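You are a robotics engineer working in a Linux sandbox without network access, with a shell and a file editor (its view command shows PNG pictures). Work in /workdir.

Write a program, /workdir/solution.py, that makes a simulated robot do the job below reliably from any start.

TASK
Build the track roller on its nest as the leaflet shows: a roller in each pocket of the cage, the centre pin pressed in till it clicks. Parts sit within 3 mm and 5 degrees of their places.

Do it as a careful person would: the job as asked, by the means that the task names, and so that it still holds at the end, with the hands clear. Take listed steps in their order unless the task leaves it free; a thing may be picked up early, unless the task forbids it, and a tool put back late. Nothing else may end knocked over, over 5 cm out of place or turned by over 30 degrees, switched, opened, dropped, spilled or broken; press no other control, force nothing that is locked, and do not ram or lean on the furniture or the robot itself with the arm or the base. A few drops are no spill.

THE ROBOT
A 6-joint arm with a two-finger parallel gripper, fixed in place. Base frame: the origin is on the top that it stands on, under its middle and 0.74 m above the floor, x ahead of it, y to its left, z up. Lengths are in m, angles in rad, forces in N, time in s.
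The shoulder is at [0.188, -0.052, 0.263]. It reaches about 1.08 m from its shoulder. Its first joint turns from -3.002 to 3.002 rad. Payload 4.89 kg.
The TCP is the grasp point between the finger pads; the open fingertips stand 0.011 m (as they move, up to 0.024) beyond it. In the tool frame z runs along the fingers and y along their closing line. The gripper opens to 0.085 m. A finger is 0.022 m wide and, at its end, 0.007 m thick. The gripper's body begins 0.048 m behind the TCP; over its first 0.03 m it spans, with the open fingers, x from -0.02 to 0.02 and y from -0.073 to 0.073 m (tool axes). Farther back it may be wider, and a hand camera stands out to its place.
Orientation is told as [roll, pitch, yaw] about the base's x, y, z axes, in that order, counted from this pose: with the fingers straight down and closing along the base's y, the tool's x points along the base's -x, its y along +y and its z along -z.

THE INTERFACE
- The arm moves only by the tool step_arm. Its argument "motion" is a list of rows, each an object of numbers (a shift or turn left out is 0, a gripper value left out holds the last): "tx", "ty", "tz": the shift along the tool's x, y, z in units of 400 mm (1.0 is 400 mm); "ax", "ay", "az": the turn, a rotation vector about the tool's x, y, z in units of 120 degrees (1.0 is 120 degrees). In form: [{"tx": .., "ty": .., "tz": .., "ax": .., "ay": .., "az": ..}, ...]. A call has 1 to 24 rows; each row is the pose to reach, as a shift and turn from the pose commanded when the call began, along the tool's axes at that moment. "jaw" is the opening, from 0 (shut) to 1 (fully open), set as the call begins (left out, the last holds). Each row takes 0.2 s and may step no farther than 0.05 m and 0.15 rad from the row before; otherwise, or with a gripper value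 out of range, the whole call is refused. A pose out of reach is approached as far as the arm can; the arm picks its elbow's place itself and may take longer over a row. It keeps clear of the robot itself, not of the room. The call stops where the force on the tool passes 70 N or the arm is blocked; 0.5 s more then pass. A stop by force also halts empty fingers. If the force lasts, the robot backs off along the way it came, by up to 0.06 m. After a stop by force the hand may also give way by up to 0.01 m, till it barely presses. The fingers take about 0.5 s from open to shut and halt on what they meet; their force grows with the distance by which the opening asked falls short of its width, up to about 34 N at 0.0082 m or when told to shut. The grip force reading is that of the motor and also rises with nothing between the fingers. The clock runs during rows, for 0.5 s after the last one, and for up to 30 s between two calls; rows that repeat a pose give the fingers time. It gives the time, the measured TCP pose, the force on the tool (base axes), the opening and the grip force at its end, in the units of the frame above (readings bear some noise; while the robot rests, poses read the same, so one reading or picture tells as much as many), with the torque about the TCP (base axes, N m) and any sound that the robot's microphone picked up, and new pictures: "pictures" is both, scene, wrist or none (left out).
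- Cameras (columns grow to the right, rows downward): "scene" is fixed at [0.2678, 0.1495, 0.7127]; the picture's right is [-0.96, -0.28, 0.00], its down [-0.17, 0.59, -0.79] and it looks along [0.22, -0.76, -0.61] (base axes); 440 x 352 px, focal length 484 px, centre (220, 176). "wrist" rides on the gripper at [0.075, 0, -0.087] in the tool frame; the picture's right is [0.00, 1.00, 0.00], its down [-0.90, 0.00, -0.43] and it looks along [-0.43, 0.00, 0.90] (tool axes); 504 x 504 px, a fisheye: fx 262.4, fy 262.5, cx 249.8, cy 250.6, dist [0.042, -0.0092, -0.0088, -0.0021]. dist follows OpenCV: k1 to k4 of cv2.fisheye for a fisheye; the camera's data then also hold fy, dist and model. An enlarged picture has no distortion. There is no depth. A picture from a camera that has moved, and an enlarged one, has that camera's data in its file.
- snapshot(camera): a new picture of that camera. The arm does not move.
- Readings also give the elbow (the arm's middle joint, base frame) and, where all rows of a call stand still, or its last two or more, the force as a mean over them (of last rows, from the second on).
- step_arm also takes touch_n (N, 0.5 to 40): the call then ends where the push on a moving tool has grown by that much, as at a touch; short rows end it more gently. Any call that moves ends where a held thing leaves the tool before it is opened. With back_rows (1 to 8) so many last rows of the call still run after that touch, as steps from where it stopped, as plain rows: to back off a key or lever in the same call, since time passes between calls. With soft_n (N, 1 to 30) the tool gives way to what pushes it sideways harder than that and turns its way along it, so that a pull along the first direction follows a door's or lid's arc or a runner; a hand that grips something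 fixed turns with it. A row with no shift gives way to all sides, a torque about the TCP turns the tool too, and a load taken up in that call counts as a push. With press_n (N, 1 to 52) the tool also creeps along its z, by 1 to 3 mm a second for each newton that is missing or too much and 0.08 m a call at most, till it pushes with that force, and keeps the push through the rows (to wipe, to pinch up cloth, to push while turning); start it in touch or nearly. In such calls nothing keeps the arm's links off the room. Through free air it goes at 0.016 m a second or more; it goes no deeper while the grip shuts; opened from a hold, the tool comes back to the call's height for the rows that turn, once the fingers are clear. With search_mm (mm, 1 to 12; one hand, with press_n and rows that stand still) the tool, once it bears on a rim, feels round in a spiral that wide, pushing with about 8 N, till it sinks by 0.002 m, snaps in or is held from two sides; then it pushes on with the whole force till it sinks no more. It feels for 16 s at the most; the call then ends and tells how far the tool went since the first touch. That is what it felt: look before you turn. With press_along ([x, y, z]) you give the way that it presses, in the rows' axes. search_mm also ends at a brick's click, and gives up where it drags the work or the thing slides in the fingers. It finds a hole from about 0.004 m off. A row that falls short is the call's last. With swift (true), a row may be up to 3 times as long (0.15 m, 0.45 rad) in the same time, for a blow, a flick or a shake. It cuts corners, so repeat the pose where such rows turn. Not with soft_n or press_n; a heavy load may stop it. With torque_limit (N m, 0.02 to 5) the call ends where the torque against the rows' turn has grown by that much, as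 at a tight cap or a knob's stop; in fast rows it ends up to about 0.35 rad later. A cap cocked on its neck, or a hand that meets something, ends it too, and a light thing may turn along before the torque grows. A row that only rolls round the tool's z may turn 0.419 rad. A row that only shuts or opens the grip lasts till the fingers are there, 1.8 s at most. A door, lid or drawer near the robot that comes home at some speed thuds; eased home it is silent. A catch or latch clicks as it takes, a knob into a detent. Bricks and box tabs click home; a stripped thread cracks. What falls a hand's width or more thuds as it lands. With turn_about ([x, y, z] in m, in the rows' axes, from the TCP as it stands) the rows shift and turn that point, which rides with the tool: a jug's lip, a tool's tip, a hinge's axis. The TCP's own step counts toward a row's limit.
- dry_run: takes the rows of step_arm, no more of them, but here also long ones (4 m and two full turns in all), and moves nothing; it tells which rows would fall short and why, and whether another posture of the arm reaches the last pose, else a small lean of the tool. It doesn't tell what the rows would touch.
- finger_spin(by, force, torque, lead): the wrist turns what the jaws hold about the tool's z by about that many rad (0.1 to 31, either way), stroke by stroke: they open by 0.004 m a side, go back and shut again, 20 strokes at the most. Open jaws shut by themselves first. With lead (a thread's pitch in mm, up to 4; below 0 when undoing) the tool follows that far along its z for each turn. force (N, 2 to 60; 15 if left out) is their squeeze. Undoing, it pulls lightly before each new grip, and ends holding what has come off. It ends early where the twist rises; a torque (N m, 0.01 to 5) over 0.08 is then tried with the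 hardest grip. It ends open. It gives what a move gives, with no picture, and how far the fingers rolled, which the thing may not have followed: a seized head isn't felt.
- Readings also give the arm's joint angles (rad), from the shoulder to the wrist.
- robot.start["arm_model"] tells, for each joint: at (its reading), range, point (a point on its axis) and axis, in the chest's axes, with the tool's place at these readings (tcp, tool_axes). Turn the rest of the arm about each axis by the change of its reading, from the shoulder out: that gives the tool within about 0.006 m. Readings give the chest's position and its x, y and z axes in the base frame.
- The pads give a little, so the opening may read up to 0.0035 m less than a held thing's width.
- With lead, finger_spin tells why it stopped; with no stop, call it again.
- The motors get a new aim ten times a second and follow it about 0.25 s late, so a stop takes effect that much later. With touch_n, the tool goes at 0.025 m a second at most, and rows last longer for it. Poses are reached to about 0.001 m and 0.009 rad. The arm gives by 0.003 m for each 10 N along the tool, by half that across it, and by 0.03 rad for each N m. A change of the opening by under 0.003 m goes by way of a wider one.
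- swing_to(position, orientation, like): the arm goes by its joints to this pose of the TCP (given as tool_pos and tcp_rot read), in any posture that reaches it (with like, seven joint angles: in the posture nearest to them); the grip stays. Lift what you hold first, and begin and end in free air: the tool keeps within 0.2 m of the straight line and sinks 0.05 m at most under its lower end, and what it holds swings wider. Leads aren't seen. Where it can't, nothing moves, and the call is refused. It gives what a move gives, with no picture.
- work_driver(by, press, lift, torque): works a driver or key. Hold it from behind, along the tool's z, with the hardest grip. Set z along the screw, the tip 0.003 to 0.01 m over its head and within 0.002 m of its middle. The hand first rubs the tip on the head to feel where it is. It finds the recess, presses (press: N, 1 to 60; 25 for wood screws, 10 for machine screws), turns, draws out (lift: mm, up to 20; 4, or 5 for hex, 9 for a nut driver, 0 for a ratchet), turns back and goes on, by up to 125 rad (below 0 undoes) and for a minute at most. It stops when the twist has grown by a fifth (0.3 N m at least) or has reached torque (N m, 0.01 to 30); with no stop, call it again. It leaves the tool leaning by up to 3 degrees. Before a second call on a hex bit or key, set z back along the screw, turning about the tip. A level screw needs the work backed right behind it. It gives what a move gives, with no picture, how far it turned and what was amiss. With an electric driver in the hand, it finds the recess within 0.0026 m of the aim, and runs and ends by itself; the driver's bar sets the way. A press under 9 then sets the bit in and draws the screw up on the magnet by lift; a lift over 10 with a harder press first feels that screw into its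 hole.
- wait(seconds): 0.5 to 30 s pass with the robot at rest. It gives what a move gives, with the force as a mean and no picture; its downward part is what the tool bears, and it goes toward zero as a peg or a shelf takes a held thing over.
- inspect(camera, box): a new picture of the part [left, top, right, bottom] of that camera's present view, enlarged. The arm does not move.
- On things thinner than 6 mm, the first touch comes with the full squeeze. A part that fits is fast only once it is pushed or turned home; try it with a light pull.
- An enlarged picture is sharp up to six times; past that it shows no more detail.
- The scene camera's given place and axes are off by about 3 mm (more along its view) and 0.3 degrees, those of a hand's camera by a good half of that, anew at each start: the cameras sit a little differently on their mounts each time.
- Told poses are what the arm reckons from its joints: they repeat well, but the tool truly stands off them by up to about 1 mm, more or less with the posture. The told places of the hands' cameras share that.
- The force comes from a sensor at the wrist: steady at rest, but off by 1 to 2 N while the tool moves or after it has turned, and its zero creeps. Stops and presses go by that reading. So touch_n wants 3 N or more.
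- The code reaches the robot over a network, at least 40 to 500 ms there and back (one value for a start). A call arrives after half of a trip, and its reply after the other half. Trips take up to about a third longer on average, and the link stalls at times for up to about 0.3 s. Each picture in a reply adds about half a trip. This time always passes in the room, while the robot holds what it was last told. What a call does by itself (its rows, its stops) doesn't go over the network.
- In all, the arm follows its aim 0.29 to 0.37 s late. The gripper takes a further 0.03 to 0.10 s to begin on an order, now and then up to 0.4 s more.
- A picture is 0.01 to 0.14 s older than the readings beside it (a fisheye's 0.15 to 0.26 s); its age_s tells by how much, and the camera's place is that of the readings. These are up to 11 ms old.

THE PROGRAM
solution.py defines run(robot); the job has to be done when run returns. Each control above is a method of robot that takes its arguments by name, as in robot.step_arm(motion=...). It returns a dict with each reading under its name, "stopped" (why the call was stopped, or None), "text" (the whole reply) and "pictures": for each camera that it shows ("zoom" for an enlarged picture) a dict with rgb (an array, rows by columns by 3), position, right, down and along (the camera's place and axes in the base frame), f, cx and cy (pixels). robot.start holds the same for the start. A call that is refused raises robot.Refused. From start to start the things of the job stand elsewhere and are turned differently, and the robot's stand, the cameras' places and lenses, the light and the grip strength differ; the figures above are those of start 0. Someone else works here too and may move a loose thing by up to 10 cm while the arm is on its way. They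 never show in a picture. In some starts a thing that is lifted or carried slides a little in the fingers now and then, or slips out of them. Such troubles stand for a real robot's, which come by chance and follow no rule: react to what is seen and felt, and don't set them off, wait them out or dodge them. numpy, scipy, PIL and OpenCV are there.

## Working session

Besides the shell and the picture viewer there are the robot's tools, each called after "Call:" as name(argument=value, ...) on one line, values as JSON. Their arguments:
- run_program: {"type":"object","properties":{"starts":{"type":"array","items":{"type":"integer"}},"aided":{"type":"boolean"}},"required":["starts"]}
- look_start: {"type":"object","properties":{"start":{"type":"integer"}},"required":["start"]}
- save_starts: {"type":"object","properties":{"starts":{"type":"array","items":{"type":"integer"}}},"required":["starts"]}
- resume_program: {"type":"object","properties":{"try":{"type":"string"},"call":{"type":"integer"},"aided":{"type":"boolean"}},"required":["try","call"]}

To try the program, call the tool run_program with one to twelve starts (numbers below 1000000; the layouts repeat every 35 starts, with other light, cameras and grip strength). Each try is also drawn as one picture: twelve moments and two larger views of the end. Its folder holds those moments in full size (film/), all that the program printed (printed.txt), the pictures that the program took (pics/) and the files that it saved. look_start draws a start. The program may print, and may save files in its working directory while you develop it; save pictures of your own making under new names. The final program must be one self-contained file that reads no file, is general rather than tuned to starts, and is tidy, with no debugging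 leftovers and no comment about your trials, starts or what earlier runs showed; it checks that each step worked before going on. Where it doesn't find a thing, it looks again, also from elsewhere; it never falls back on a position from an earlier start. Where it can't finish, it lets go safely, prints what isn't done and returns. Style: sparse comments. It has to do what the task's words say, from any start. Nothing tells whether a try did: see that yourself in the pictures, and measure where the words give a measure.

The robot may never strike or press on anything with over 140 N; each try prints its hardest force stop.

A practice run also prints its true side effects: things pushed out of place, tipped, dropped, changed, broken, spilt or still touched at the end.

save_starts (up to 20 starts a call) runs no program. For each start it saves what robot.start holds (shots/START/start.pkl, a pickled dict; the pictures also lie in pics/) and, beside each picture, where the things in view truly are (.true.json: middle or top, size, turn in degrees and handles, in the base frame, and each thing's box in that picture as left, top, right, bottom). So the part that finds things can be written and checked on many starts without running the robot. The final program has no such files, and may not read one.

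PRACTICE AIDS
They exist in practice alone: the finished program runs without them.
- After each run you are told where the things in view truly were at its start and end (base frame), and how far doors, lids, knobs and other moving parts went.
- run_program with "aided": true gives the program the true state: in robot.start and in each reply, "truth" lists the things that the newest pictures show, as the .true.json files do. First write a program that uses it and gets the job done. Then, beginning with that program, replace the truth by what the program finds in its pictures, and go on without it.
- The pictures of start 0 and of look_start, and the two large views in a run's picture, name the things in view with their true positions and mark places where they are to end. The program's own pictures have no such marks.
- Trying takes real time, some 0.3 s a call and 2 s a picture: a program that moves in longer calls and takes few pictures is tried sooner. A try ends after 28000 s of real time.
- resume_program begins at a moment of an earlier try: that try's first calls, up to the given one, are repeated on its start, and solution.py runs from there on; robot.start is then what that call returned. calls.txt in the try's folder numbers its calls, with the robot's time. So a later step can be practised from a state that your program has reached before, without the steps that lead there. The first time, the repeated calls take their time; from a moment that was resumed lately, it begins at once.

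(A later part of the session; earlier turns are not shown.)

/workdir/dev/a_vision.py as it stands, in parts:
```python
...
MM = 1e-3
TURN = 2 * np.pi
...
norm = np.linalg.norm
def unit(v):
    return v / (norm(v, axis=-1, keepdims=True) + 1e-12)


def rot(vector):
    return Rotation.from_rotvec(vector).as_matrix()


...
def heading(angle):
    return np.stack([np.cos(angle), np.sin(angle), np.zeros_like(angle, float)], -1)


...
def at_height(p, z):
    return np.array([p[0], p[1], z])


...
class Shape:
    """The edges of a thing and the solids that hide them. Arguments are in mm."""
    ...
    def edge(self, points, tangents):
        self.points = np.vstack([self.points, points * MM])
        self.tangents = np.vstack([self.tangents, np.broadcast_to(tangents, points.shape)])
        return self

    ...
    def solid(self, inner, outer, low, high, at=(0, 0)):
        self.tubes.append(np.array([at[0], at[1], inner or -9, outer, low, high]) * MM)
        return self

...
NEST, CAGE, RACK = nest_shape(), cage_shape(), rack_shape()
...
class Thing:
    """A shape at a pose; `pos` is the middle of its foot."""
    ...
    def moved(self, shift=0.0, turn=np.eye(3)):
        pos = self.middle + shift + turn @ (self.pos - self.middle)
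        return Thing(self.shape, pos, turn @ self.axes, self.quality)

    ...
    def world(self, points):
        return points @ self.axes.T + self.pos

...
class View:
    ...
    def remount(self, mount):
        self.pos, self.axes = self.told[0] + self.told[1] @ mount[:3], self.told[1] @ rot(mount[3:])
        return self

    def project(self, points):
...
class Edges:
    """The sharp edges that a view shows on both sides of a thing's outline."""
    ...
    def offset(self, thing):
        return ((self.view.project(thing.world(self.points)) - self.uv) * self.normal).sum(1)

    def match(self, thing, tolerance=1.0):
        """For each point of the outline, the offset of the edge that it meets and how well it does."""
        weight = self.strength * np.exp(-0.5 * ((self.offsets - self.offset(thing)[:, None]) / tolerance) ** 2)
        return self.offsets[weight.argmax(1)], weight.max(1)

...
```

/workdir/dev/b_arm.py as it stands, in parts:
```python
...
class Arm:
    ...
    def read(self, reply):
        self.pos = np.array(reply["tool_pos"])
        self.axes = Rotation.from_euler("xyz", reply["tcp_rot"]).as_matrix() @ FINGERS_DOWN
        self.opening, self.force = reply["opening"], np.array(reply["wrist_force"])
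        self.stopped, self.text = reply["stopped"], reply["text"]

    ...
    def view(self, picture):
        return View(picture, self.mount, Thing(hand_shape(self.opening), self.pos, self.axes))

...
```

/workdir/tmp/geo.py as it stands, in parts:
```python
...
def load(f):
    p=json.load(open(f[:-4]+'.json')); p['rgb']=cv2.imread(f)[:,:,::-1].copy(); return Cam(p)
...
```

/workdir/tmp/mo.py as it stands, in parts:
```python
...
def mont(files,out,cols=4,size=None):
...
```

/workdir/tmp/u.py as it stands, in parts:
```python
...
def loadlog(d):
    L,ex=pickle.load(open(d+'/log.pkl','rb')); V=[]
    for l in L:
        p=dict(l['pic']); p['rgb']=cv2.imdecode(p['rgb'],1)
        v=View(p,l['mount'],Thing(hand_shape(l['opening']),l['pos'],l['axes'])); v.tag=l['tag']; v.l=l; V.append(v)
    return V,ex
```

```bash
cd /workdir && cat dev/b_arm.py dev/c_bench.py dev/hook.py dev/x3.py tmp/u.py tmp/mo.py
```

```text
# ---------------------------------------------------------------- the arm

class Kinematics:
    """Elbow-up, wrist-down solutions, with link lengths read from the arm's model."""
    LOW = np.array([-2.9, -1.5, 0.25, -1.0, 0.5, -2.93])
    HIGH = np.array([2.9, 1.9, 2.75, 4.6, 2.65, 2.93])

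    def __init__(self, start):
        model = start["arm_model"]
        point, axis, tcp = np.array(model["point"]), np.array(model["axis"]), np.array(model["tcp"])
        self.shoulder = point[0] + start["chest position"]
        self.upper = norm(np.cross(point[3] - point[1], axis[1]))
        self.fore = norm(np.cross(point[4] - point[3], axis[1]))
        self.side = (point[5] - point[0]) @ axis[1]
        self.wrist = (point[5] - point[6]) @ axis[5]
        self.hand = (tcp - point[5]) @ axis[6]

    def joints(self, pos, axes):
        """The six joint angles for a tool pose, or None if it is out of reach."""
        z = axes[:, 2]
        wrist = pos - self.hand * z - self.shoulder
        if norm(wrist[:2]) < 1.3 * self.side:
            return None
        swing = bearing(wrist) - np.arcsin(self.side / norm(wrist[:2]))
        out, left = heading(swing), heading(swing + np.pi / 2)
        link = unit(np.cross(z, left))
        r, h = (wrist - self.wrist * link) @ out, wrist[2] - self.wrist * link[2]
        bend = (r * r + h * h - self.upper ** 2 - self.fore ** 2) / (2 * self.upper * self.fore)
        if bend > 1:
            return None
        elbow = np.arccos(bend)
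        lift = np.arctan2(r, h) - np.arctan2(self.fore * np.sin(elbow), self.upper + self.fore * bend)
        return np.array([swing, lift, elbow, lift + elbow + np.arctan2(link[2], link @ out),
                         np.arccos(z @ left), np.arctan2(link @ axes[:, 1], -link @ axes[:, 0])])

    def reaches(self, pos, axes):
        q = self.joints(pos, axes)
        return q is not None and (q > self.LOW).all() and (q < self.HIGH).all()

    def chain(self, q):
        """The elbow, the forearm's end, the wrist's two joints, and the tool's pose."""
        out, left = heading(q[0]), heading(q[0] + np.pi / 2)
        elbow = self.shoulder + self.upper * (np.sin(q[1]) * out + np.cos(q[1]) * UP)
        end = elbow + self.fore * (np.sin(q[1] + q[2]) * out + np.cos(q[1] + q[2]) * UP)
        link = np.cos(q[3] - q[1] - q[2]) * out + np.sin(q[3] - q[1] - q[2]) * UP
        z = np.sin(q[4]) * np.cross(left, link) + np.cos(q[4]) * left
        axes = np.array([-link, np.cross(link, z), z]).T @ rot_z(q[5])
        first = end + self.side * left
        second = first + self.wrist * link
        return elbow, end, first, second, second + self.hand * z, axes

    def spheres(self, pos, axes, opening):
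        """Centres and radii of balls that cover the hand, its camera, the wrist and the forearm."""
        half, tip = opening / 2, tip_length(opening)
        finger = [(x, half + y, tip - z, 0) for x in (-0.011, 0, 0.011) for y in (0, 0.008) for z in (0, 0.018, 0.036)]
        finger += [(x, half + 0.014, tip - z, 0) for x in (-0.007, 0, 0.007) for z in (0.002, 0.02)]
        finger += [(0, half + 0.014, tip - 0.048, 0.017), (0, 0.4 * half + 0.036, tip - 0.068, 0.021),
                   (0, 0.055, -0.075, 0.021)]
        body = [(0, 0, -0.09, 0.042), (0, 0, -0.14, 0.045), (0, 0, -0.19, 0.045), (0.08, 0, -0.1, 0.03),
                (0.05, 0, -0.125, 0.025)]
        balls = np.vstack([finger, np.multiply(finger, [1, -1, 1, 1]), body])
        elbow, end, first, second = self.chain(self.joints(pos, axes))[:4]
        links = np.vstack([a + np.outer(np.linspace(low, 1, n), b - a) for a, b, low, n in
                           ((elbow, end, 0.3, 8), (end, first, -0.2, 5), (first, second, -0.3, 4))])
        return np.vstack([balls[:, :3] @ axes.T + pos, links]), np.r_[balls[:, 3], np.full(len(links), 0.047)]


class Arm:
    """Moves the tool to poses in the base frame and takes pictures."""

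    def __init__(self, robot):
        self.robot, self.model, self.mount = robot, Kinematics(robot.start), np.zeros(6)
        self.heard = ""
        self.read(robot.start)
        self.aim, self.aim_axes = self.pos, self.axes
        self.lens = robot.start["pictures"].get("wrist") or robot.snapshot(camera="wrist")["pictures"]["wrist"]
        view = View(self.lens)
        self.camera, self.camera_axes = (view.pos - self.pos) @ self.axes, self.axes.T @ view.axes

    def read(self, reply):
        self.pos = np.array(reply["tool_pos"])
        self.axes = Rotation.from_euler("xyz", reply["tcp_rot"]).as_matrix() @ FINGERS_DOWN
        self.opening, self.force = reply["opening"], np.array(reply["wrist_force"])
        self.stopped, self.text = reply["stopped"], reply["text"]

    def follow(self, poses, **options):
        """Runs one row for each pose; tells whether the robot stopped short."""
        for first in range(0, len(poses), 24):
            rows, batch = [], poses[first:first + 24]
            for pos, axes in batch:
                turn = Rotation.from_matrix(self.aim_axes.T @ axes).as_rotvec() / (TURN / 3)
                values = np.r_[(pos - self.aim) @ self.aim_axes / 0.4, turn].tolist()
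                rows.append(dict(zip(("tx", "ty", "tz", "ax", "ay", "az"), values)))
            self.read(self.robot.step_arm(motion=rows, **options))
            way = unit(batch[-1][0] - self.aim)
            self.aim, self.aim_axes = batch[-1]
            if self.stopped:
                self.aim = self.aim + way * ((self.pos - self.aim) @ way)
            if norm(self.pos - self.aim) > 2.5 * MM or norm(self.axes - self.aim_axes) > 0.03:
                self.aim, self.aim_axes = self.pos, self.axes
            if self.stopped:
                return True
        return False

    def line(self, pos, axes=None, stride=0.02):
        axes = self.aim_axes if axes is None else axes
        turn = Rotation.from_matrix(axes @ self.aim_axes.T).as_rotvec()
        n = int(max(norm(pos - self.aim) / stride, norm(turn) / 0.12)) + 1
        return [(self.aim + s * (pos - self.aim), rot(s * turn) @ self.aim_axes) for s in np.arange(1, n + 1) / n]

    def move(self, pos, axes=None, stride=0.02, rest=0, **options):
        poses = self.line(pos, axes, stride)
        return self.follow(poses + poses[-1:] * rest, **options)

    def jaw(self, opening):
        self.move(self.aim, rest=1, jaw=float(np.clip(opening / FULL_OPENING, 0, 1)))

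    def feel(self, z, stride=MM):
        """Goes straight down to height z or to a touch; tells whether it touched."""
        return self.move(at_height(self.aim, z), stride=stride, touch_n=4)

    def route(self, pos, axes, height):
        """Rows that rise to `height`, swing over by the joints and come down; None if out of reach."""
        ends = [(at_height(p, max(p[2], height)), a) for p, a in ((self.aim, self.aim_axes), (pos, axes))]
        start, goal = (self.model.joints(*end) for end in ends)
        if start is None or goal is None:
            return None
        fine = [self.model.chain(start + s * (goal - start))[4:] for s in np.linspace(0, 1, 13)]
        n = int(12 * max(max(norm(a[0] - b[0]) / 0.04, norm(a[1] - b[1]) / 0.19) for a, b in zip(fine, fine[1:]))) + 1
        poses = [self.model.chain(start + s * (goal - start))[4:] for s in np.r_[(np.arange(n) + 0.5) / n, 1]]
        rise, fall = (np.linspace(a, b, int(np.ceil(norm(a - b) / 0.025)) + 1)[1:]
                      for a, b in ((self.aim, ends[0][0]), (ends[1][0], pos)))
        return [(p, self.aim_axes) for p in rise] + poses + [(p, axes) for p in fall]

    def view(self, picture):
        return View(picture, self.mount, Thing(hand_shape(self.opening), self.pos, self.axes))

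    def look(self):
        return self.view(self.robot.snapshot(camera="wrist")["pictures"]["wrist"])

    def zoom(self, point, radius):
        """An enlarged picture of what lies within `radius` of a point."""
        lens = View(self.lens)
        lens.told = self.pos + self.axes @ self.camera, self.axes @ self.camera_axes
        lens.remount(self.mount)
        half = int(np.clip(np.arctan(radius / norm(point - lens.pos)) * lens.focal[0], 40, 200))
        u, v = np.clip(np.rint(lens.project(point)), half, lens.size - half).astype(int).tolist()
        reply = self.robot.inspect(camera="wrist", box=[u - half, v - half, u + half, v + half])
        return self.view(reply["pictures"]["zoom"])


# ---------------------------------------------------------------- the bench

class GiveUp(Exception):
    """The job cannot go on."""


class Bench:
    """Knows where things stand and takes the hand between them."""

    def __init__(self, robot):
        self.robot, self.arm = robot, Arm(robot)
        self.nest, self.leaflet = None, None
        self.fixtures, self.loose, self.built = [], [], []

    def things(self, but=None):
        return [t for t in self.fixtures + self.built + self.loose if t is not but]

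    def room(self, centres, radii, but=None):
        """The smallest gap between these balls and anything that stands on or behind the bench."""
        gap = 0.1
        for thing in self.things(but):
            near = norm(centres - thing.middle, axis=1) - radii < thing.shape.radius + thing.shape.height + gap
            if near.any():
                gap = min(gap, (thing.distance(centres[near]) - radii[near]).min())
        if self.leaflet:
            wall = self.nest.local(self.leaflet.pos)[1] + 0.19
            gap = min(gap, (self.leaflet.distance(centres) - radii).min() - 0.008,
                      (wall - self.nest.local(centres)[:, 1] - radii).min())
        return gap

    def clearance(self, pos, axes, opening, but=None):
        if not self.arm.model.reaches(pos, axes):
            return -1.0
        centres, radii = self.arm.model.spheres(pos, axes, opening)
        return min(self.room(centres, radii, but), (centres[:, 2] - radii)[radii > 0].min())

    def effort(self, pos, axes):
        """How far the joints have to turn to reach a pose."""
        model = self.arm.model
        return np.abs(model.joints(pos, axes) - model.joints(self.arm.aim, self.arm.aim_axes)).max()

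    def travel(self, pos, axes, held=None, **options):
        """Goes to a pose by the lowest route that is clear; `held` is a part in the tool's frame."""
        arm, best = self.arm, (-np.inf, None)
        opening = max(arm.opening, options.get("jaw", 0) * FULL_OPENING)

        def gap(p, a):
            centres, radii = arm.model.spheres(p, a, opening)
            load = held.world(held.shape.points[::4]) if held else np.array([[0, 0, tip_length(0)]])
            centres, radii = np.vstack([centres, load @ a.T + p]), np.r_[radii, np.zeros(len(load))]
            return min(self.room(centres, radii), (centres[:, 2] - radii).min())

        for height in min(pos[2], arm.aim[2]) + np.r_[np.arange(0, 0.12, 0.015), np.arange(0.12, 0.4, 0.04)]:
            poses = arm.route(pos, axes, height)
            if poses is None:
                break
            level = [pose for pose in poses if pose[0][2] > height - 1e-4 or
                     min(apart(pose[0], pos), apart(pose[0], arm.aim)) > 1e-4]
            worst = min(gap(*pose) for pose in level)
            if worst > best[0] + MM:
                best = worst, poses
            if worst > 0.012:
                break
        if best[0] < 0.002:
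            raise GiveUp("no clear way for the arm")
        return arm.follow(best[1] + [(pos, axes)], **options)

    def vantage(self, point, distance, slant=0.0, yaw=None):
        """A clear pose from which the camera looks down on a point, `slant` off the vertical if it can."""
        arm, options = self.arm, []
        for lean in np.arange(0, 0.9, 0.2):
            for turn in np.arange(24) * TURN / 24:
                for angle in (0.0, 0.15, 0.3, 0.45):
                    axes = attitude(turn, lean)
                    ray = axes @ [-np.sin(angle), 0, np.cos(angle)]
                    pos = point - distance * ray - axes @ arm.camera
                    if arm.model.reaches(pos + 0.02 * UP, axes) and arm.model.reaches(pos, axes):
                        cost = abs(abs(angle - lean) - slant) + abs(angle - 0.3) * 0.8 + 0.8 * lean
                        cost += 0.05 * self.effort(pos, axes) if yaw is None else abs(wrap(turn - yaw))
                        options.append((cost, pos, axes))
        for _, pos, axes in sorted(options, key=lambda option: option[0]):
            if self.clearance(pos, axes, FULL_OPENING) > 0.015:
                return pos, axes
        return None

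    def find_nest(self):
        arm = self.arm
        for attempt in range(3):
            scene = View(self.robot.snapshot(camera="scene")["pictures"]["scene"])
            for hint in nest_hints(scene if attempt != 1 else arm.look()):
                out = at_height(hint - arm.model.shoulder, 0)
                pos = at_height(arm.model.shoulder + unit(out) * np.clip(norm(out) - 0.05, 0.4, 0.7), 0.33)
                arm.follow(arm.route(pos, attitude(bearing(-out)), 0.36), jaw=1.0)
                arm.move(arm.aim)
                nest = locate(arm.zoom(hint, 0.11), Thing(NEST, at_height(hint, 0)), 0.035)
                if nest.quality > 0.45:
                    return nest
        raise GiveUp("the nest is not in sight")

    def find_leaflet(self):
        """Finds the leaflet behind either long side of the nest and turns the nest's y toward it."""
        views = [self.arm.look(), View(self.robot.snapshot(camera="scene")["pictures"]["scene"])]
        found = []
        for nest in (self.nest, self.nest.moved(turn=rot_z(np.pi))):
            guess = Thing(LEAFLET, nest.world(np.array([0, 0.2, 0])), nest.axes)
            for view in views:
                leaflet = search(view, guess, 0.16, 0.008, np.arange(-0.44, 0.45, 0.04))
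                leaflet = search(view, leaflet, 0.012, 0.003, np.arange(-0.03, 0.031, 0.01))
                found.append((sum(search(v, leaflet, 0.008, 0.004).quality for v in views), leaflet, nest))
        _, self.leaflet, self.nest = max(found, key=lambda f: f[0])

    def measure_nest(self):
        """Calibrates the hand camera on the nest from all sides, and the heights by a touch."""
        arm, views, nests = self.arm, [], []
        home = bearing(arm.model.shoulder - self.nest.pos) - 0.2
        for turn, height in ((0, 0.17), (-2.2, 0.085), (-0.7, 0.085), (0.7, 0.085), (2.2, 0.085)):
            axes = attitude(home + turn)
            self.travel(self.nest.pos + height * UP - 0.01 * axes[:, 0], axes)
            views.append(arm.zoom(self.nest.middle, 0.065))
            nests.append(refine(views[-1], locate(views[-1], self.nest, 0.01, False), 3 * MM, SPACE))
        arm.mount, self.nest, misfit = calibrate(views, nests)
        print("calibration", np.round(arm.mount * 1e3, 2), self.nest.pos, misfit, [round(n.quality, 2) for n in nests])
        self.travel(self.nest.pos + (NEST.height + tip_length(0) + 0.012) * UP, attitude(home + 1), jaw=0.0)
        if not arm.feel(arm.aim[2] - 0.022):
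            raise GiveUp("the nest is not where it was seen")
        rise = arm.pos[2] - tip_length(0) - NEST.height - self.nest.pos[2]
        print("rise", rise)
        self.nest = self.nest.moved(rise * UP)
        arm.mount[:3] -= rise * arm.camera_axes[2]
        arm.move(arm.aim + 0.03 * UP)


import pickle, time
np.set_printoptions(precision=4, suppress=True, linewidth=200, legacy='1.25')
LOG = []
_view = Arm.view
def _logged_view(self, picture):
    v = _view(self, picture)
    p = dict(picture); p['rgb'] = cv2.imencode('.png', picture['rgb'])[1]
    import inspect
    LOG.append(dict(pic=p, mount=self.mount.copy(), pos=self.pos, axes=self.axes, opening=self.opening, tag=inspect.stack()[2].function))
    return v
Arm.view = _logged_view
def save_log(**extra):
    pickle.dump((LOG, extra), open('log.pkl', 'wb'))
def run(robot):
    b=Bench(robot); arm=b.arm; t0=time.time()
    try:
        b.nest=b.find_nest(); b.find_leaflet(); print('nest',b.nest.quality,'leaflet',b.nest.local(b.leaflet.pos),b.leaflet.quality)
        b.measure_nest(); b.fixtures=[b.nest]
        for x,y in ((-.25,-.11),(0,-.11),(.25,-.11),(.25,.1),(0,.1),(-.25,.1)):
            p=b.nest.world(np.array([x,y,0])); pose=b.vantage(p,.3)
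            if pose is None: print('none',x,y); continue
            b.travel(*pose,jaw=1.0); arm.zoom(p,.165); arm.look()
        print(time.time()-t0)
    finally: save_log(nest=(b.nest.pos,b.nest.axes),leaflet=(b.leaflet.pos,b.leaflet.axes))
import sys,json,glob,pickle,time; sys.path[:0]=['dev','tmp']
exec(''.join(open(f).read() for f in sorted(glob.glob('dev/[a-d]_*.py'))))
from mo import mont
np.set_printoptions(precision=4,suppress=True,linewidth=200)
def loadpic(f):
    p=json.load(open(f[:-4]+'.json')); p['rgb']=cv2.imread(f)[:,:,::-1].copy(); return p
def draw(view,things,k=1,others=(),text=None):
    im=cv2.resize(view.image[:,:,::-1].astype(np.uint8),None,fx=k,fy=k,interpolation=cv2.INTER_CUBIC)
    for t in things:
        P,_=t.outline(view,[o for o in others if o is not t])
        for u,v in (view.project(t.world(P))+.5)*k-.5: cv2.circle(im,(int(u*16),int(v*16)),14,(0,0,255),-1,cv2.LINE_AA,4)
    cv2.putText(im,text or ' '.join('%.2f'%t.quality for t in things),(3,22),0,.7,(0,255,255),2)
    return im
def truth(i):
    T={}
    for j in (i%35,i%35+35,i%35+70):
      for c in('scene','wrist'):
        try:
          for t in json.load(open(f'shots/{j}/pics/000_{c}.true.json'))['things']:
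            if 'centre' in t and 'size' in t and not any(norm(np.subtract(k[1],t['centre']))<.004 for k in T): T[(t['name'],tuple(t['centre']))]=t
        except FileNotFoundError: pass
    return list(T.values())
SH={'bearing roller':ROLLER,'centre pin':PIN,'flat side plate':FLAT,'inner ring':INNER,'outer ring':OUTER,'roller cage':CAGE,'stepped side plate':STEPPED}
def loadlog(d):
    L,ex=pickle.load(open(d+'/log.pkl','rb')); V=[]
    for l in L:
        p=dict(l['pic']); p['rgb']=cv2.imdecode(p['rgb'],1)
        v=View(p,l['mount'],Thing(hand_shape(l['opening']),l['pos'],l['axes'])); v.tag=l['tag']; v.l=l; V.append(v)
    return V,ex
import sys,cv2,numpy as np
def mont(files,out,cols=4,size=None):
    ims=[cv2.imread(f) if isinstance(f,str) else f for f in files]
    if size: ims=[cv2.resize(i,(size,int(size*i.shape[0]/i.shape[1])),interpolation=cv2.INTER_AREA) for i in ims]
    h=max(i.shape[0] for i in ims);w=max(i.shape[1] for i in ims)
    rows=(len(ims)+cols-1)//cols
    M=np.zeros((rows*h,cols*w,3),np.uint8)
    for k,i in enumerate(ims):
        i=i.copy()
        if isinstance(files[k],str): cv2.putText(i,files[k].split('/')[-1][:-4],(3,14),0,0.45,(0,255,255),1)
        M[k//cols*h:k//cols*h+i.shape[0],k%cols*w:k%cols*w+i.shape[1]]=i
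    cv2.imwrite(out,M)
if __name__=='__main__':
    mont(sys.argv[4:],sys.argv[1],int(sys.argv[2]),int(sys.argv[3]) or None)
```

```bash
cd /workdir && ls runs/008_start0 runs/008_start0/pics runs/006_start2/pics && cat runs/008_start0/printed.txt | head -20 && python3 tmp/mo.py tmp/a.png 4 440 $(ls runs/008_start0/pics/*zoom*.png | head -12)
```

```text
runs/006_start2/pics:
000_scene.json
000_scene.png
000_wrist.json
000_wrist.png
002_zoom.json
002_zoom.png
003_zoom.json
003_zoom.png
006_zoom.json
006_zoom.png
007_zoom.json
007_zoom.png
009_zoom.json
009_zoom.png
010_zoom.json
010_zoom.png
013_zoom.json
013_zoom.png
014_zoom.json
014_zoom.png
101_zoom.json
101_zoom.png
104_zoom.json
104_zoom.png
106_zoom.json
106_zoom.png
109_zoom.json
109_zoom.png
114_zoom.json
114_zoom.png
116_zoom.json
116_zoom.png
119_zoom.json
119_zoom.png
121_zoom.json
121_zoom.png
126_zoom.json
126_zoom.png
128_zoom.json
128_zoom.png
131_zoom.json
131_zoom.png
133_zoom.json
133_zoom.png
138_zoom.json
138_zoom.png
140_zoom.json
140_zoom.png
143_zoom.json
143_zoom.png
145_zoom.json
145_zoom.png
150_zoom.json
150_zoom.png
152_zoom.json
152_zoom.png
155_zoom.json
155_zoom.png
157_zoom.json
157_zoom.png
162_zoom.json
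162_zoom.png
164_zoom.json
164_zoom.png
166_zoom.json
166_zoom.png
168_zoom.json
168_zoom.png
172_zoom.json
172_zoom.png

runs/008_start0:
calls.txt
film
film.png
log.pkl
pics
printed.txt
solution.py

runs/008_start0/pics:
000_scene.json
000_scene.png
000_wrist.json
000_wrist.png
001_scene.json
001_scene.png
005_zoom.json
005_zoom.png
006_wrist.json
006_wrist.png
007_scene.json
007_scene.png
009_zoom.json
009_zoom.png
012_zoom.json
012_zoom.png
014_zoom.json
014_zoom.png
017_zoom.json
017_zoom.png
020_zoom.json
020_zoom.png
027_zoom.json
027_zoom.png
028_wrist.json
028_wrist.png
030_zoom.json
030_zoom.png
031_wrist.json
031_wrist.png
034_zoom.json
034_zoom.png
035_wrist.json
035_wrist.png
038_zoom.json
038_zoom.png
039_wrist.json
039_wrist.png
041_zoom.json
041_zoom.png
042_wrist.json
042_wrist.png
047_zoom.json
047_zoom.png
048_wrist.json
048_wrist.png
nest 0.6678968861874301 leaflet [0.0871 0.1859 0.    ] 0.9099179877194995
calibration [ 0.54 -0.32  4.36 -3.86 -1.5  -0.9 ] [ 0.4669 -0.6669  0.    ] 0.5065310188447473 [0.75, 0.73, 0.78, 0.73, 0.73]
rise -0.0002850510551302525
90.85956907272339
```

View /workdir/start0/pics/000_scene.png

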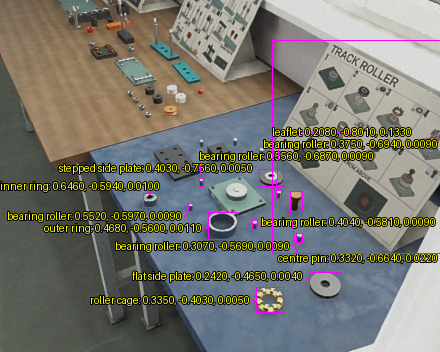

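View /workdir/tmp/a.png

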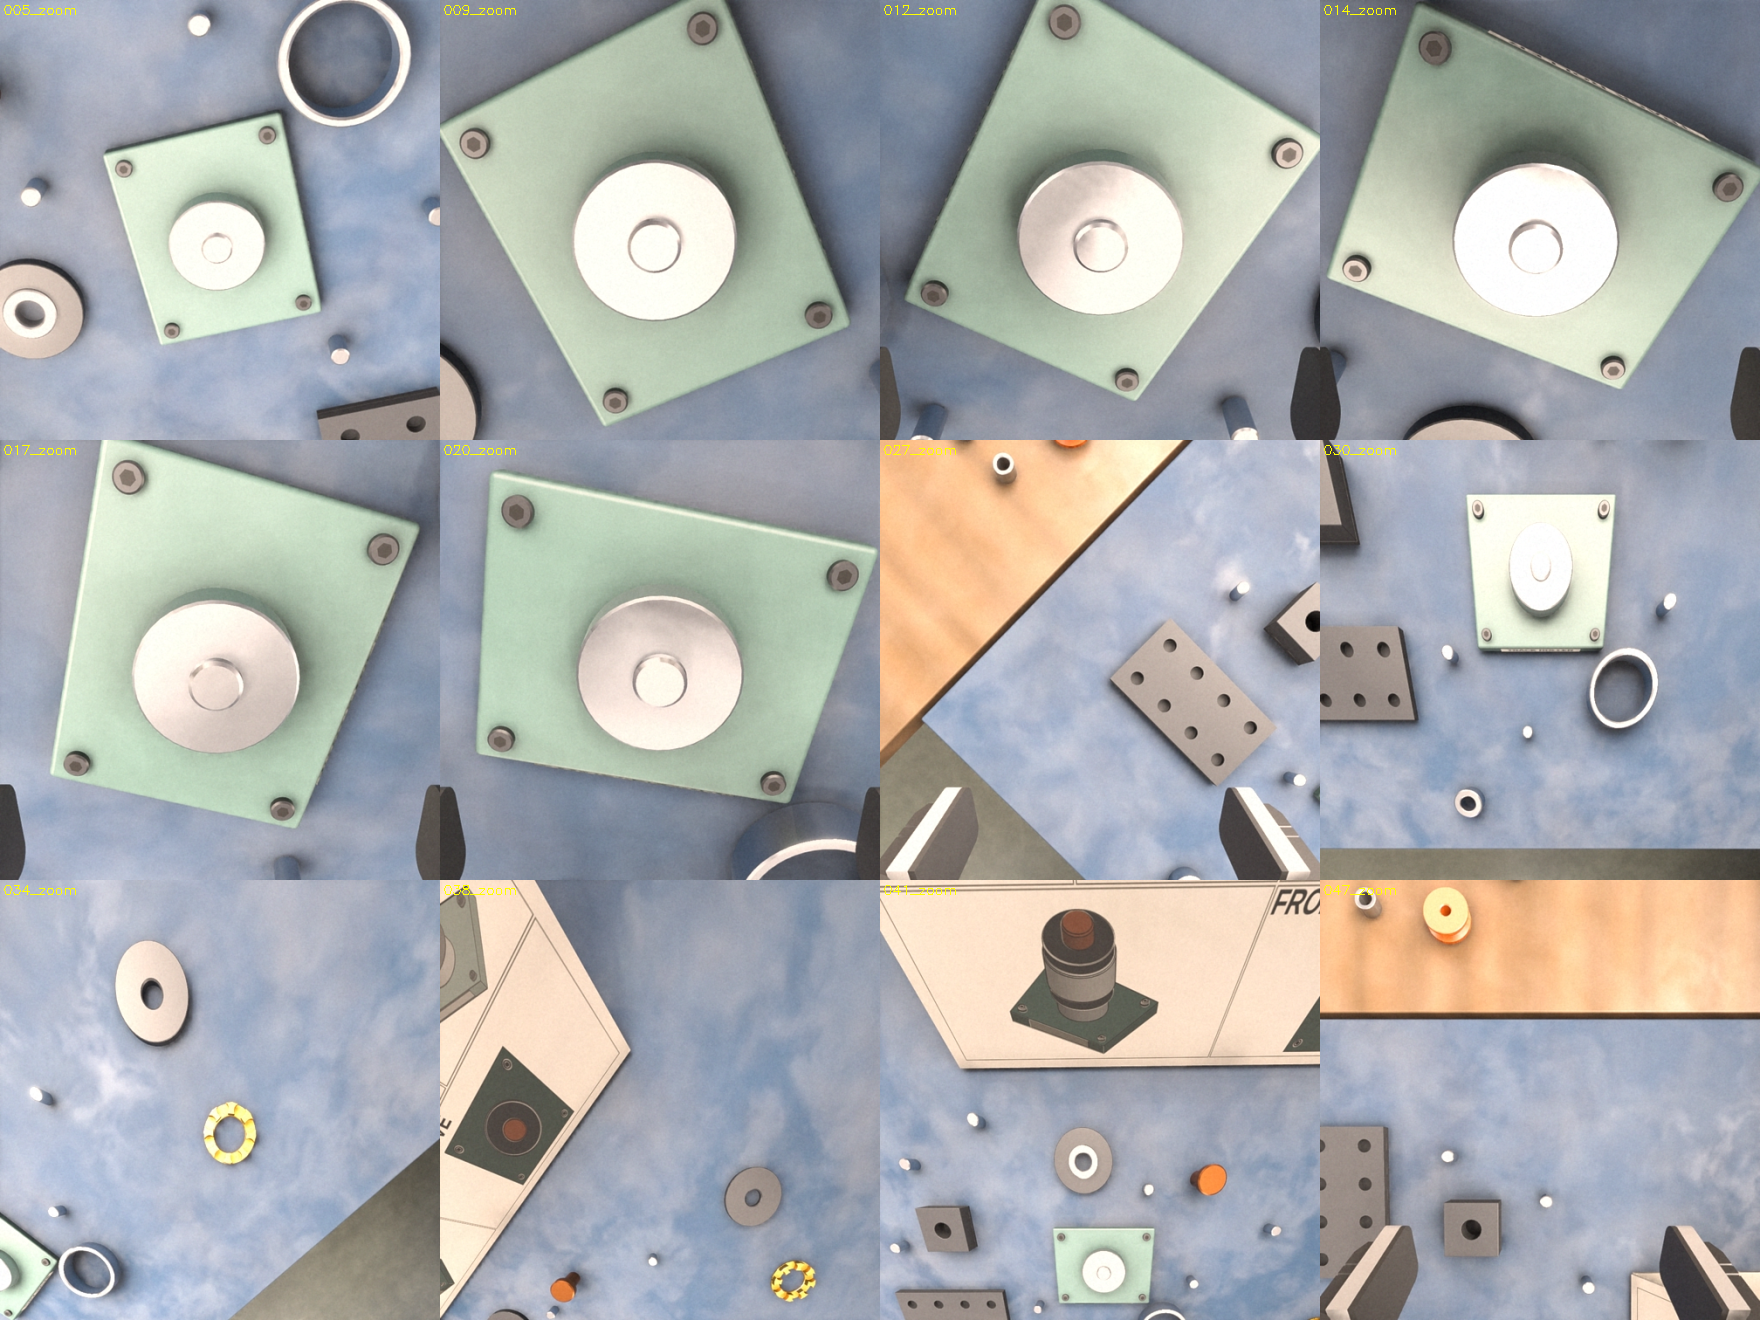

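```bash
cd /workdir && cat > tmp/t6.py <<'EOF'
exec(open('tmp/u.py').read())
ims=[]
for s in (0,5,16):
    V,ex=loadlog(f'runs/008_start{s}')
    vs=[v for v in V if v.tag=='measure_nest']
    mount=V[-1].l['mount']; nest=Thing(NEST,*ex['nest'])
    for v in vs[2:4]:
        v.remount(mount)
        for at in ((46,36),(-46,-36),(46,-36),(-46,36)):
            uv=v.project(nest.world(np.array([at[0]*1.06,at[1]*1.08,10])*MM)).astype(int)
            if (uv>48).all() and (uv<456).all():
                ims.append(cv2.resize(v.image[uv[1]-48:uv[1]+48,uv[0]-48:uv[0]+48,::-1].astype(np.uint8),None,fx=3.5,fy=3.5,interpolation=cv2.INTER_CUBIC))
mont(ims[:10],'tmp/a.png',5)
EOF
python3 tmp/t6.py
```

```text
(no output)
```

View /workdir/tmp/a.png

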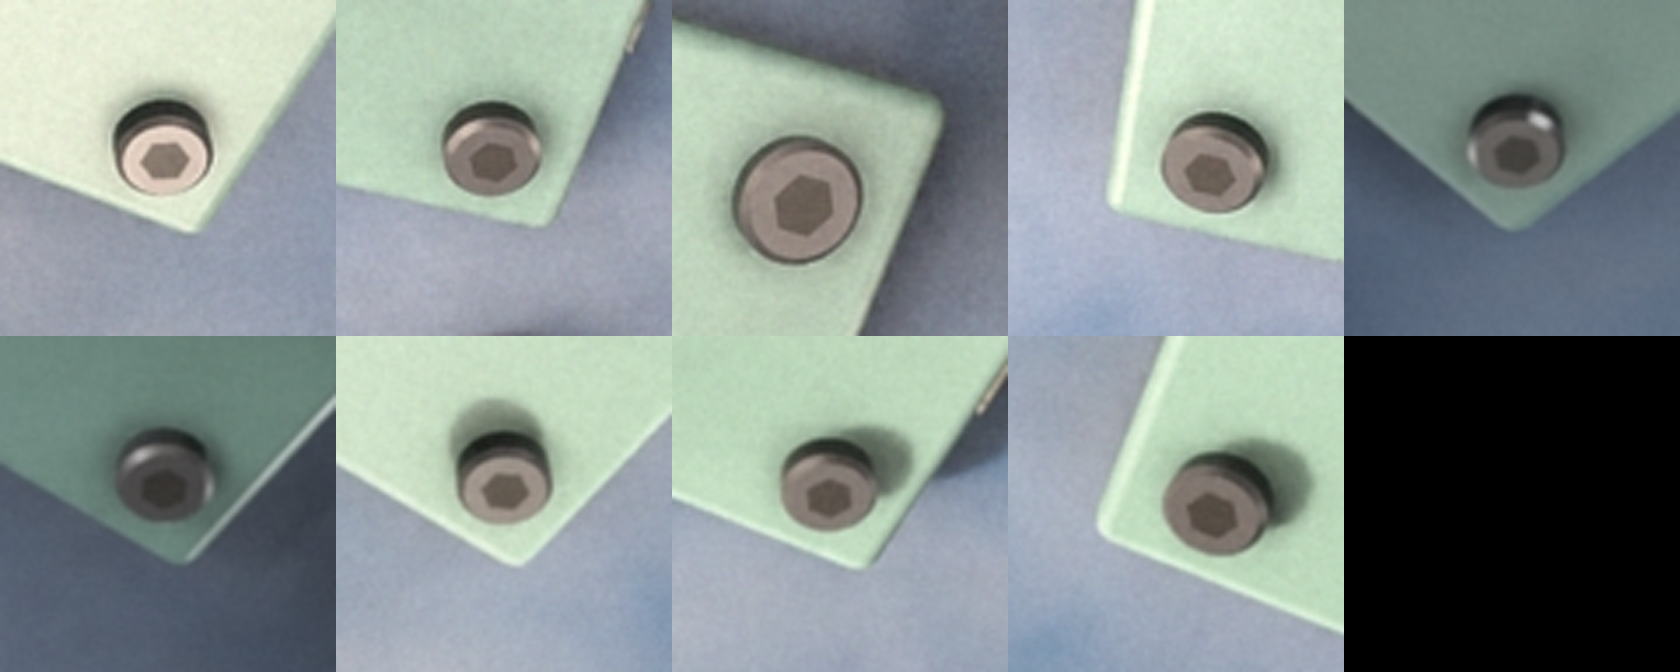

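```bash
cd /workdir && cat > tmp/t6.py <<'EOF'
exec(open('tmp/u.py').read())
names='bx by bz px py hr hz br bossr bossz bb sr sz sb'.split()
D=np.array([55,45,9.15,46,36,2.0,13,4.25,24,24,0.8,7.7,27.5,1.0])
def mk(D):
    bx,by,bz,px,py,hr,hz,br,R,Z,bb,sr,sz,sb=D
    n=Shape('nest',70,27.5,np.pi)
    n.boxes.append(np.array([[-bx,-by,0],[bx,by,bz]])*MM)
    def arc(r,z,at,k):
        a=(np.arange(k)+.5)/k*TURN; n.edge(at_height(at,z)+r*heading(a),heading(a+np.pi/2))
    c=np.array([(-bx,-by,bz),(bx,-by,bz),(bx,by,bz),(-bx,by,bz),(-bx,-by,bz)])
    for a,b in zip(c,c[1:]): n.edge(a+np.outer((np.arange(30)+1)/31,b-a),unit(b-a))
    for at in ((px,py),(-px,py),(px,-py),(-px,-py)):
        arc(hr,hz,at,24); n.solid(0,br,10,hz-.7,at)
    arc(R-bb,Z,(0,0),80);arc(R,Z-bb,(0,0),80); n.solid(0,R,10,Z-bb).solid(0,R-bb,10,Z)
    arc(sr-sb,sz,(0,0),36);arc(sr,sz-sb,(0,0),36);arc(sr,Z,(0,0),36); n.solid(0,sr,Z,sz-sb).solid(0,sr-sb,Z,sz)
    return n
S=[]
for s in (0,24,5,16,30,25):
    V,ex=loadlog(f'runs/008_start{s}')
    S.append(([v for v in V if v.tag=='measure_nest'],V[-1].l['mount'],ex['nest']))
X=np.array([np.r_[m,np.zeros(6)] for _,m,_ in S]); PV=np.zeros((30,6))
spread=np.r_[[3*MM]*3,[.006]*3,.02,.02,.1*MM,.002,.002,.1]; pvs=np.r_[[.3*MM]*3,[.001]*3]
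for it in range(4):
    sh=mk(D); M=[]
    for i,(vs,_,n) in enumerate(S):
        for j,v in enumerate(vs):
            v.remount(X[i,:6]+PV[i*5+j]); t=Thing(sh,*n).moved(X[i,6:9],rot(X[i,9:]))
            e=Edges(v,t,MM); idx=np.array([np.argmin(norm(sh.points-p,axis=1)) for p in e.points])
            M.append((i,j,e,idx,*e.match(t,1.3 if it<2 else 1.)))
    def f(x,parts=False):
        sh=mk(x[:14]); X=x[14:86].reshape(6,12)*spread; PV=x[86:].reshape(30,6)*pvs; r=[]
        for i,j,e,idx,tg,w in M:
            e.view.remount(X[i,:6]+PV[i*5+j]); e.points=sh.points[idx]
            r.append((e.offset(Thing(sh,*S[i][2]).moved(X[i,6:9],rot(X[i,9:])))-tg)*np.sqrt(w))
        if parts: return r
        return np.concatenate(r+[x[14:]*1.0,[(x[9]-24)*100,(x[3]-46)*100]])
    fit=least_squares(f,np.r_[D,(X/spread).ravel(),(PV/pvs).ravel()],max_nfev=4)
    D=fit.x[:14]; X=fit.x[14:86].reshape(6,12)*spread; PV=fit.x[86:].reshape(30,6)*pvs
    print(dict(zip(names,D.round(2).tolist())),np.sqrt(np.mean(fit.fun**2)))
print((X*1e3).round(2)); print((PV*1e3).std(0)); print((PV*1e3).reshape(6,5,6).mean(0).round(2))
EOF
time python3 tmp/t6.py
```

```text
{'bx': 54.91, 'by': 44.95, 'bz': 8.63, 'px': 46.0, 'py': 36.01, 'hr': 1.94, 'hz': 13.11, 'br': -513.48, 'bossr': 23.99, 'bossz': 24.0, 'bb': 0.83, 'sr': 7.72, 'sz': 27.55, 'sb': 1.03} 0.4052432115130658
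{'bx': 54.86, 'by': 44.91, 'bz': 8.63, 'px': 46.0, 'py': 36.01, 'hr': 1.94, 'hz': 13.09, 'br': -1037.28, 'bossr': 23.98, 'bossz': 24.0, 'bb': 0.83, 'sr': 7.73, 'sz': 27.56, 'sb': 1.03} 0.4001337724428083
{'bx': 54.82, 'by': 44.89, 'bz': 8.66, 'px': 46.0, 'py': 36.0, 'hr': 1.94, 'hz': 13.07, 'br': 6259.7, 'bossr': 23.99, 'bossz': 24.0, 'bb': 0.84, 'sr': 7.73, 'sz': 27.53, 'sb': 1.04} 0.340111086824945
{'bx': 7290.55, 'by': 7233.11, 'bz': -6267.7, 'px': 46.0, 'py': 36.0, 'hr': 1.94, 'hz': 13.08, 'br': 8611.63, 'bossr': 24.0, 'bossz': 24.0, 'bb': 0.84, 'sr': 7.73, 'sz': 27.52, 'sb': 1.04} 0.28495463936814536
[[ 0.35 -0.61  4.81 -4.33 -0.49 -0.33 -0.    0.04  0.01 -1.48 -0.47  1.82]
 [-1.34  0.22  1.2  -2.42 -0.2   0.29  0.02 -0.04  0.   -0.08  0.59 -0.88]
 [ 1.19 -1.99  2.35  2.65  1.3   0.36  0.04  0.    0.    0.2  -0.61  1.54]
 [-0.06  0.1   3.54  1.49  0.04  0.1   0.02  0.07  0.    0.31 -0.41  1.06]
 [ 0.18 -0.05 -0.16  2.17  0.11  0.01  0.01  0.05 -0.    0.42 -1.15 -0.39]
 [ 1.16  0.42  4.03 -0.11 -2.05 -1.31  0.01  0.02  0.    0.28  1.37  0.78]]
[0.0829 0.1034 0.0954 0.2246 0.1933 0.2943]
[[-0.01 -0.08  0.03  0.14 -0.06  0.16]
 [-0.   -0.05  0.05  0.04 -0.18  0.4 ]
 [ 0.01  0.02  0.04 -0.03  0.06 -0.23]
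 [-0.04  0.06 -0.04 -0.06  0.04 -0.12]
 [ 0.04  0.05 -0.05 -0.09  0.13 -0.22]]
real	0m13.632s
user	0m17.546s
sys	0m0.368s
```

```bash
cd /workdir && sed -i 's/n.solid(0,br,10,hz-.7,at)/n.solid(0,4.25,10,hz-.7,at)/; s/\[(x\[9\]-24)\*100,/[x[7]-4.25,(x[9]-24)*100,/' tmp/t6.py && python3 tmp/t6.py
python3 - <<'EOF'
import json,glob,re
print(open('/workdir/runs/008_start0/calls.txt').read()[:1500])
for n in (5,9,27,30,41): print(json.load(open(f'/workdir/runs/008_start0/pics/{n:03d}_zoom.json')))
print(json.load(open(f'/workdir/runs/008_start0/pics/042_wrist.json')))
EOF
```

```text
{'bx': 54.91, 'by': 44.95, 'bz': 8.63, 'px': 46.0, 'py': 36.01, 'hr': 1.94, 'hz': 13.11, 'br': 4.25, 'bossr': 23.99, 'bossz': 24.0, 'bb': 0.83, 'sr': 7.72, 'sz': 27.55, 'sb': 1.03} 0.40522876407931857
{'bx': 54.86, 'by': 44.91, 'bz': 8.63, 'px': 46.0, 'py': 36.01, 'hr': 1.94, 'hz': 13.09, 'br': 4.25, 'bossr': 23.98, 'bossz': 24.0, 'bb': 0.83, 'sr': 7.73, 'sz': 27.56, 'sb': 1.03} 0.40008788335628065
{'bx': 54.82, 'by': 44.89, 'bz': 8.66, 'px': 46.0, 'py': 36.0, 'hr': 1.94, 'hz': 13.07, 'br': 4.25, 'bossr': 23.99, 'bossz': 24.0, 'bb': 0.84, 'sr': 7.73, 'sz': 27.54, 'sb': 1.04} 0.34022629270525295
{'bx': 54.79, 'by': 44.87, 'bz': 8.7, 'px': 46.0, 'py': 36.0, 'hr': 1.94, 'hz': 13.06, 'br': 4.25, 'bossr': 23.99, 'bossz': 24.0, 'bb': 0.84, 'sr': 7.73, 'sz': 27.52, 'sb': 1.04} 0.33737858138652227
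[[ 0.3  -0.37  4.6  -3.11 -0.19 -0.16  0.    0.06  0.   -0.78 -0.65  1.74]
 [-1.36  0.29  1.13 -2.1  -0.09  0.38  0.01 -0.06  0.   -0.39  1.11 -0.95]
 [ 1.17 -1.86  2.42  3.31  1.41  0.4   0.09 -0.    0.   -0.22 -1.94  1.48]
 [ 0.   -0.04  3.71  0.82 -0.28 -0.03  0.02  0.1   0.   -0.22 -1.65  1.23]
 [ 0.19  0.11 -0.05  3.15  0.01 -0.06 -0.01  0.06 -0.    0.25 -0.71 -0.36]
 [ 1.19  0.54  4.06  0.51 -2.22 -1.41  0.03 -0.01  0.   -1.15  0.46  0.62]]
[0.1003 0.1163 0.142  0.3067 0.3083 0.4058]
[[-0.   -0.03 -0.1   0.14 -0.06  0.13]
 [-0.03 -0.07  0.07 -0.01 -0.02  0.55]
 [ 0.04  0.02  0.07  0.05 -0.14 -0.25]
 [-0.06  0.04  0.01 -0.05  0.26 -0.16]
 [ 0.06  0.03 -0.02 -0.12 -0.05 -0.27]]
1 0.2 s snapshot
2 5.8 s step_arm
3 7.1 s step_arm
4 7.6 s inspect
5 8.8 s snapshot
6 9.5 s snapshot
7 12.8 s step_arm
8 13.4 s inspect
9 18.5 s step_arm
10 19.0 s inspect
11 23.3 s step_arm
12 23.9 s inspect
13 27.9 s step_arm
14 28.5 s inspect
15 32.7 s step_arm
16 33.1 s inspect
17 36.8 s step_arm
18 40.8 s step_arm
19 42.2 s step_arm
20 46.5 s step_arm
21 47.0 s inspect
22 47.7 s snapshot
23 50.8 s step_arm
24 51.3 s inspect
25 52.0 s snapshot
26 55.0 s step_arm
27 55.6 s inspect
28 56.2 s snapshot
29 59.3 s step_arm
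30 59.8 s inspect
31 60.5 s snapshot
32 63.5 s step_arm
33 64.0 s inspect
34 64.7 s snapshot
35 70.9 s step_arm
36 74.7 s step_arm
37 75.2 s inspect
38 76.0 s snapshot

{'position': [0.3874, -0.5331, 0.418], 'right': [0.8513, 0.5248, 0.0012], 'down': [0.4731, -0.7684, 0.431], 'along': [0.227, -0.3663, -0.9023], 'f': 962.7, 'cx': 255.0, 'cy': 353.2, 'age_s': 0.194}
{'position': [0.4455, -0.6044, 0.2573], 'right': [0.9402, 0.3408, -0.0038], 'down': [0.3092, -0.8483, 0.43], 'along': [0.1433, -0.4054, -0.9028], 'f': 925.9, 'cx': 247.1, 'cy': 443.2, 'age_s': 0.174}
{'position': [0.7222, -0.7373, 0.2991], 'right': [-1.0, -0.0001, -0.002], 'down': [-0.0002, 0.9992, 0.0404], 'along': [0.002, 0.0404, -0.9992], 'f': 389.5, 'cx': 251.3, 'cy': 338.8, 'age_s': 0.203}
{'position': [0.5454, -0.5896, 0.2998], 'right': [-0.7071, 0.7071, -0.0018], 'down': [0.6388, 0.6399, 0.4271], 'along': [0.3031, 0.3008, -0.9042], 'f': 301.3, 'cx': 251.3, 'cy': 479.7, 'age_s': 0.195}
{'position': [0.3958, -0.7386, 0.2994], 'right': [-0.7065, 0.7077, 0.0004], 'down': [0.6378, 0.6365, 0.4337], 'along': [0.3067, 0.3066, -0.9011], 'f': 301.3, 'cx': 256.4, 'cy': 480.6, 'age_s': 0.188}
{'position': [0.3957, -0.7386, 0.2994], 'right': [-0.7065, 0.7077, 0.0005], 'down': [0.6379, 0.6365, 0.4336], 'along': [0.3066, 0.3066, -0.9012], 'f': 262.4, 'cx': 249.8, 'cy': 250.6, 'fy': 262.5, 'dist': [0.042, -0.0092, -0.0088, -0.0021], 'model': 'fisheye', 'age_s': 0.176}
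```

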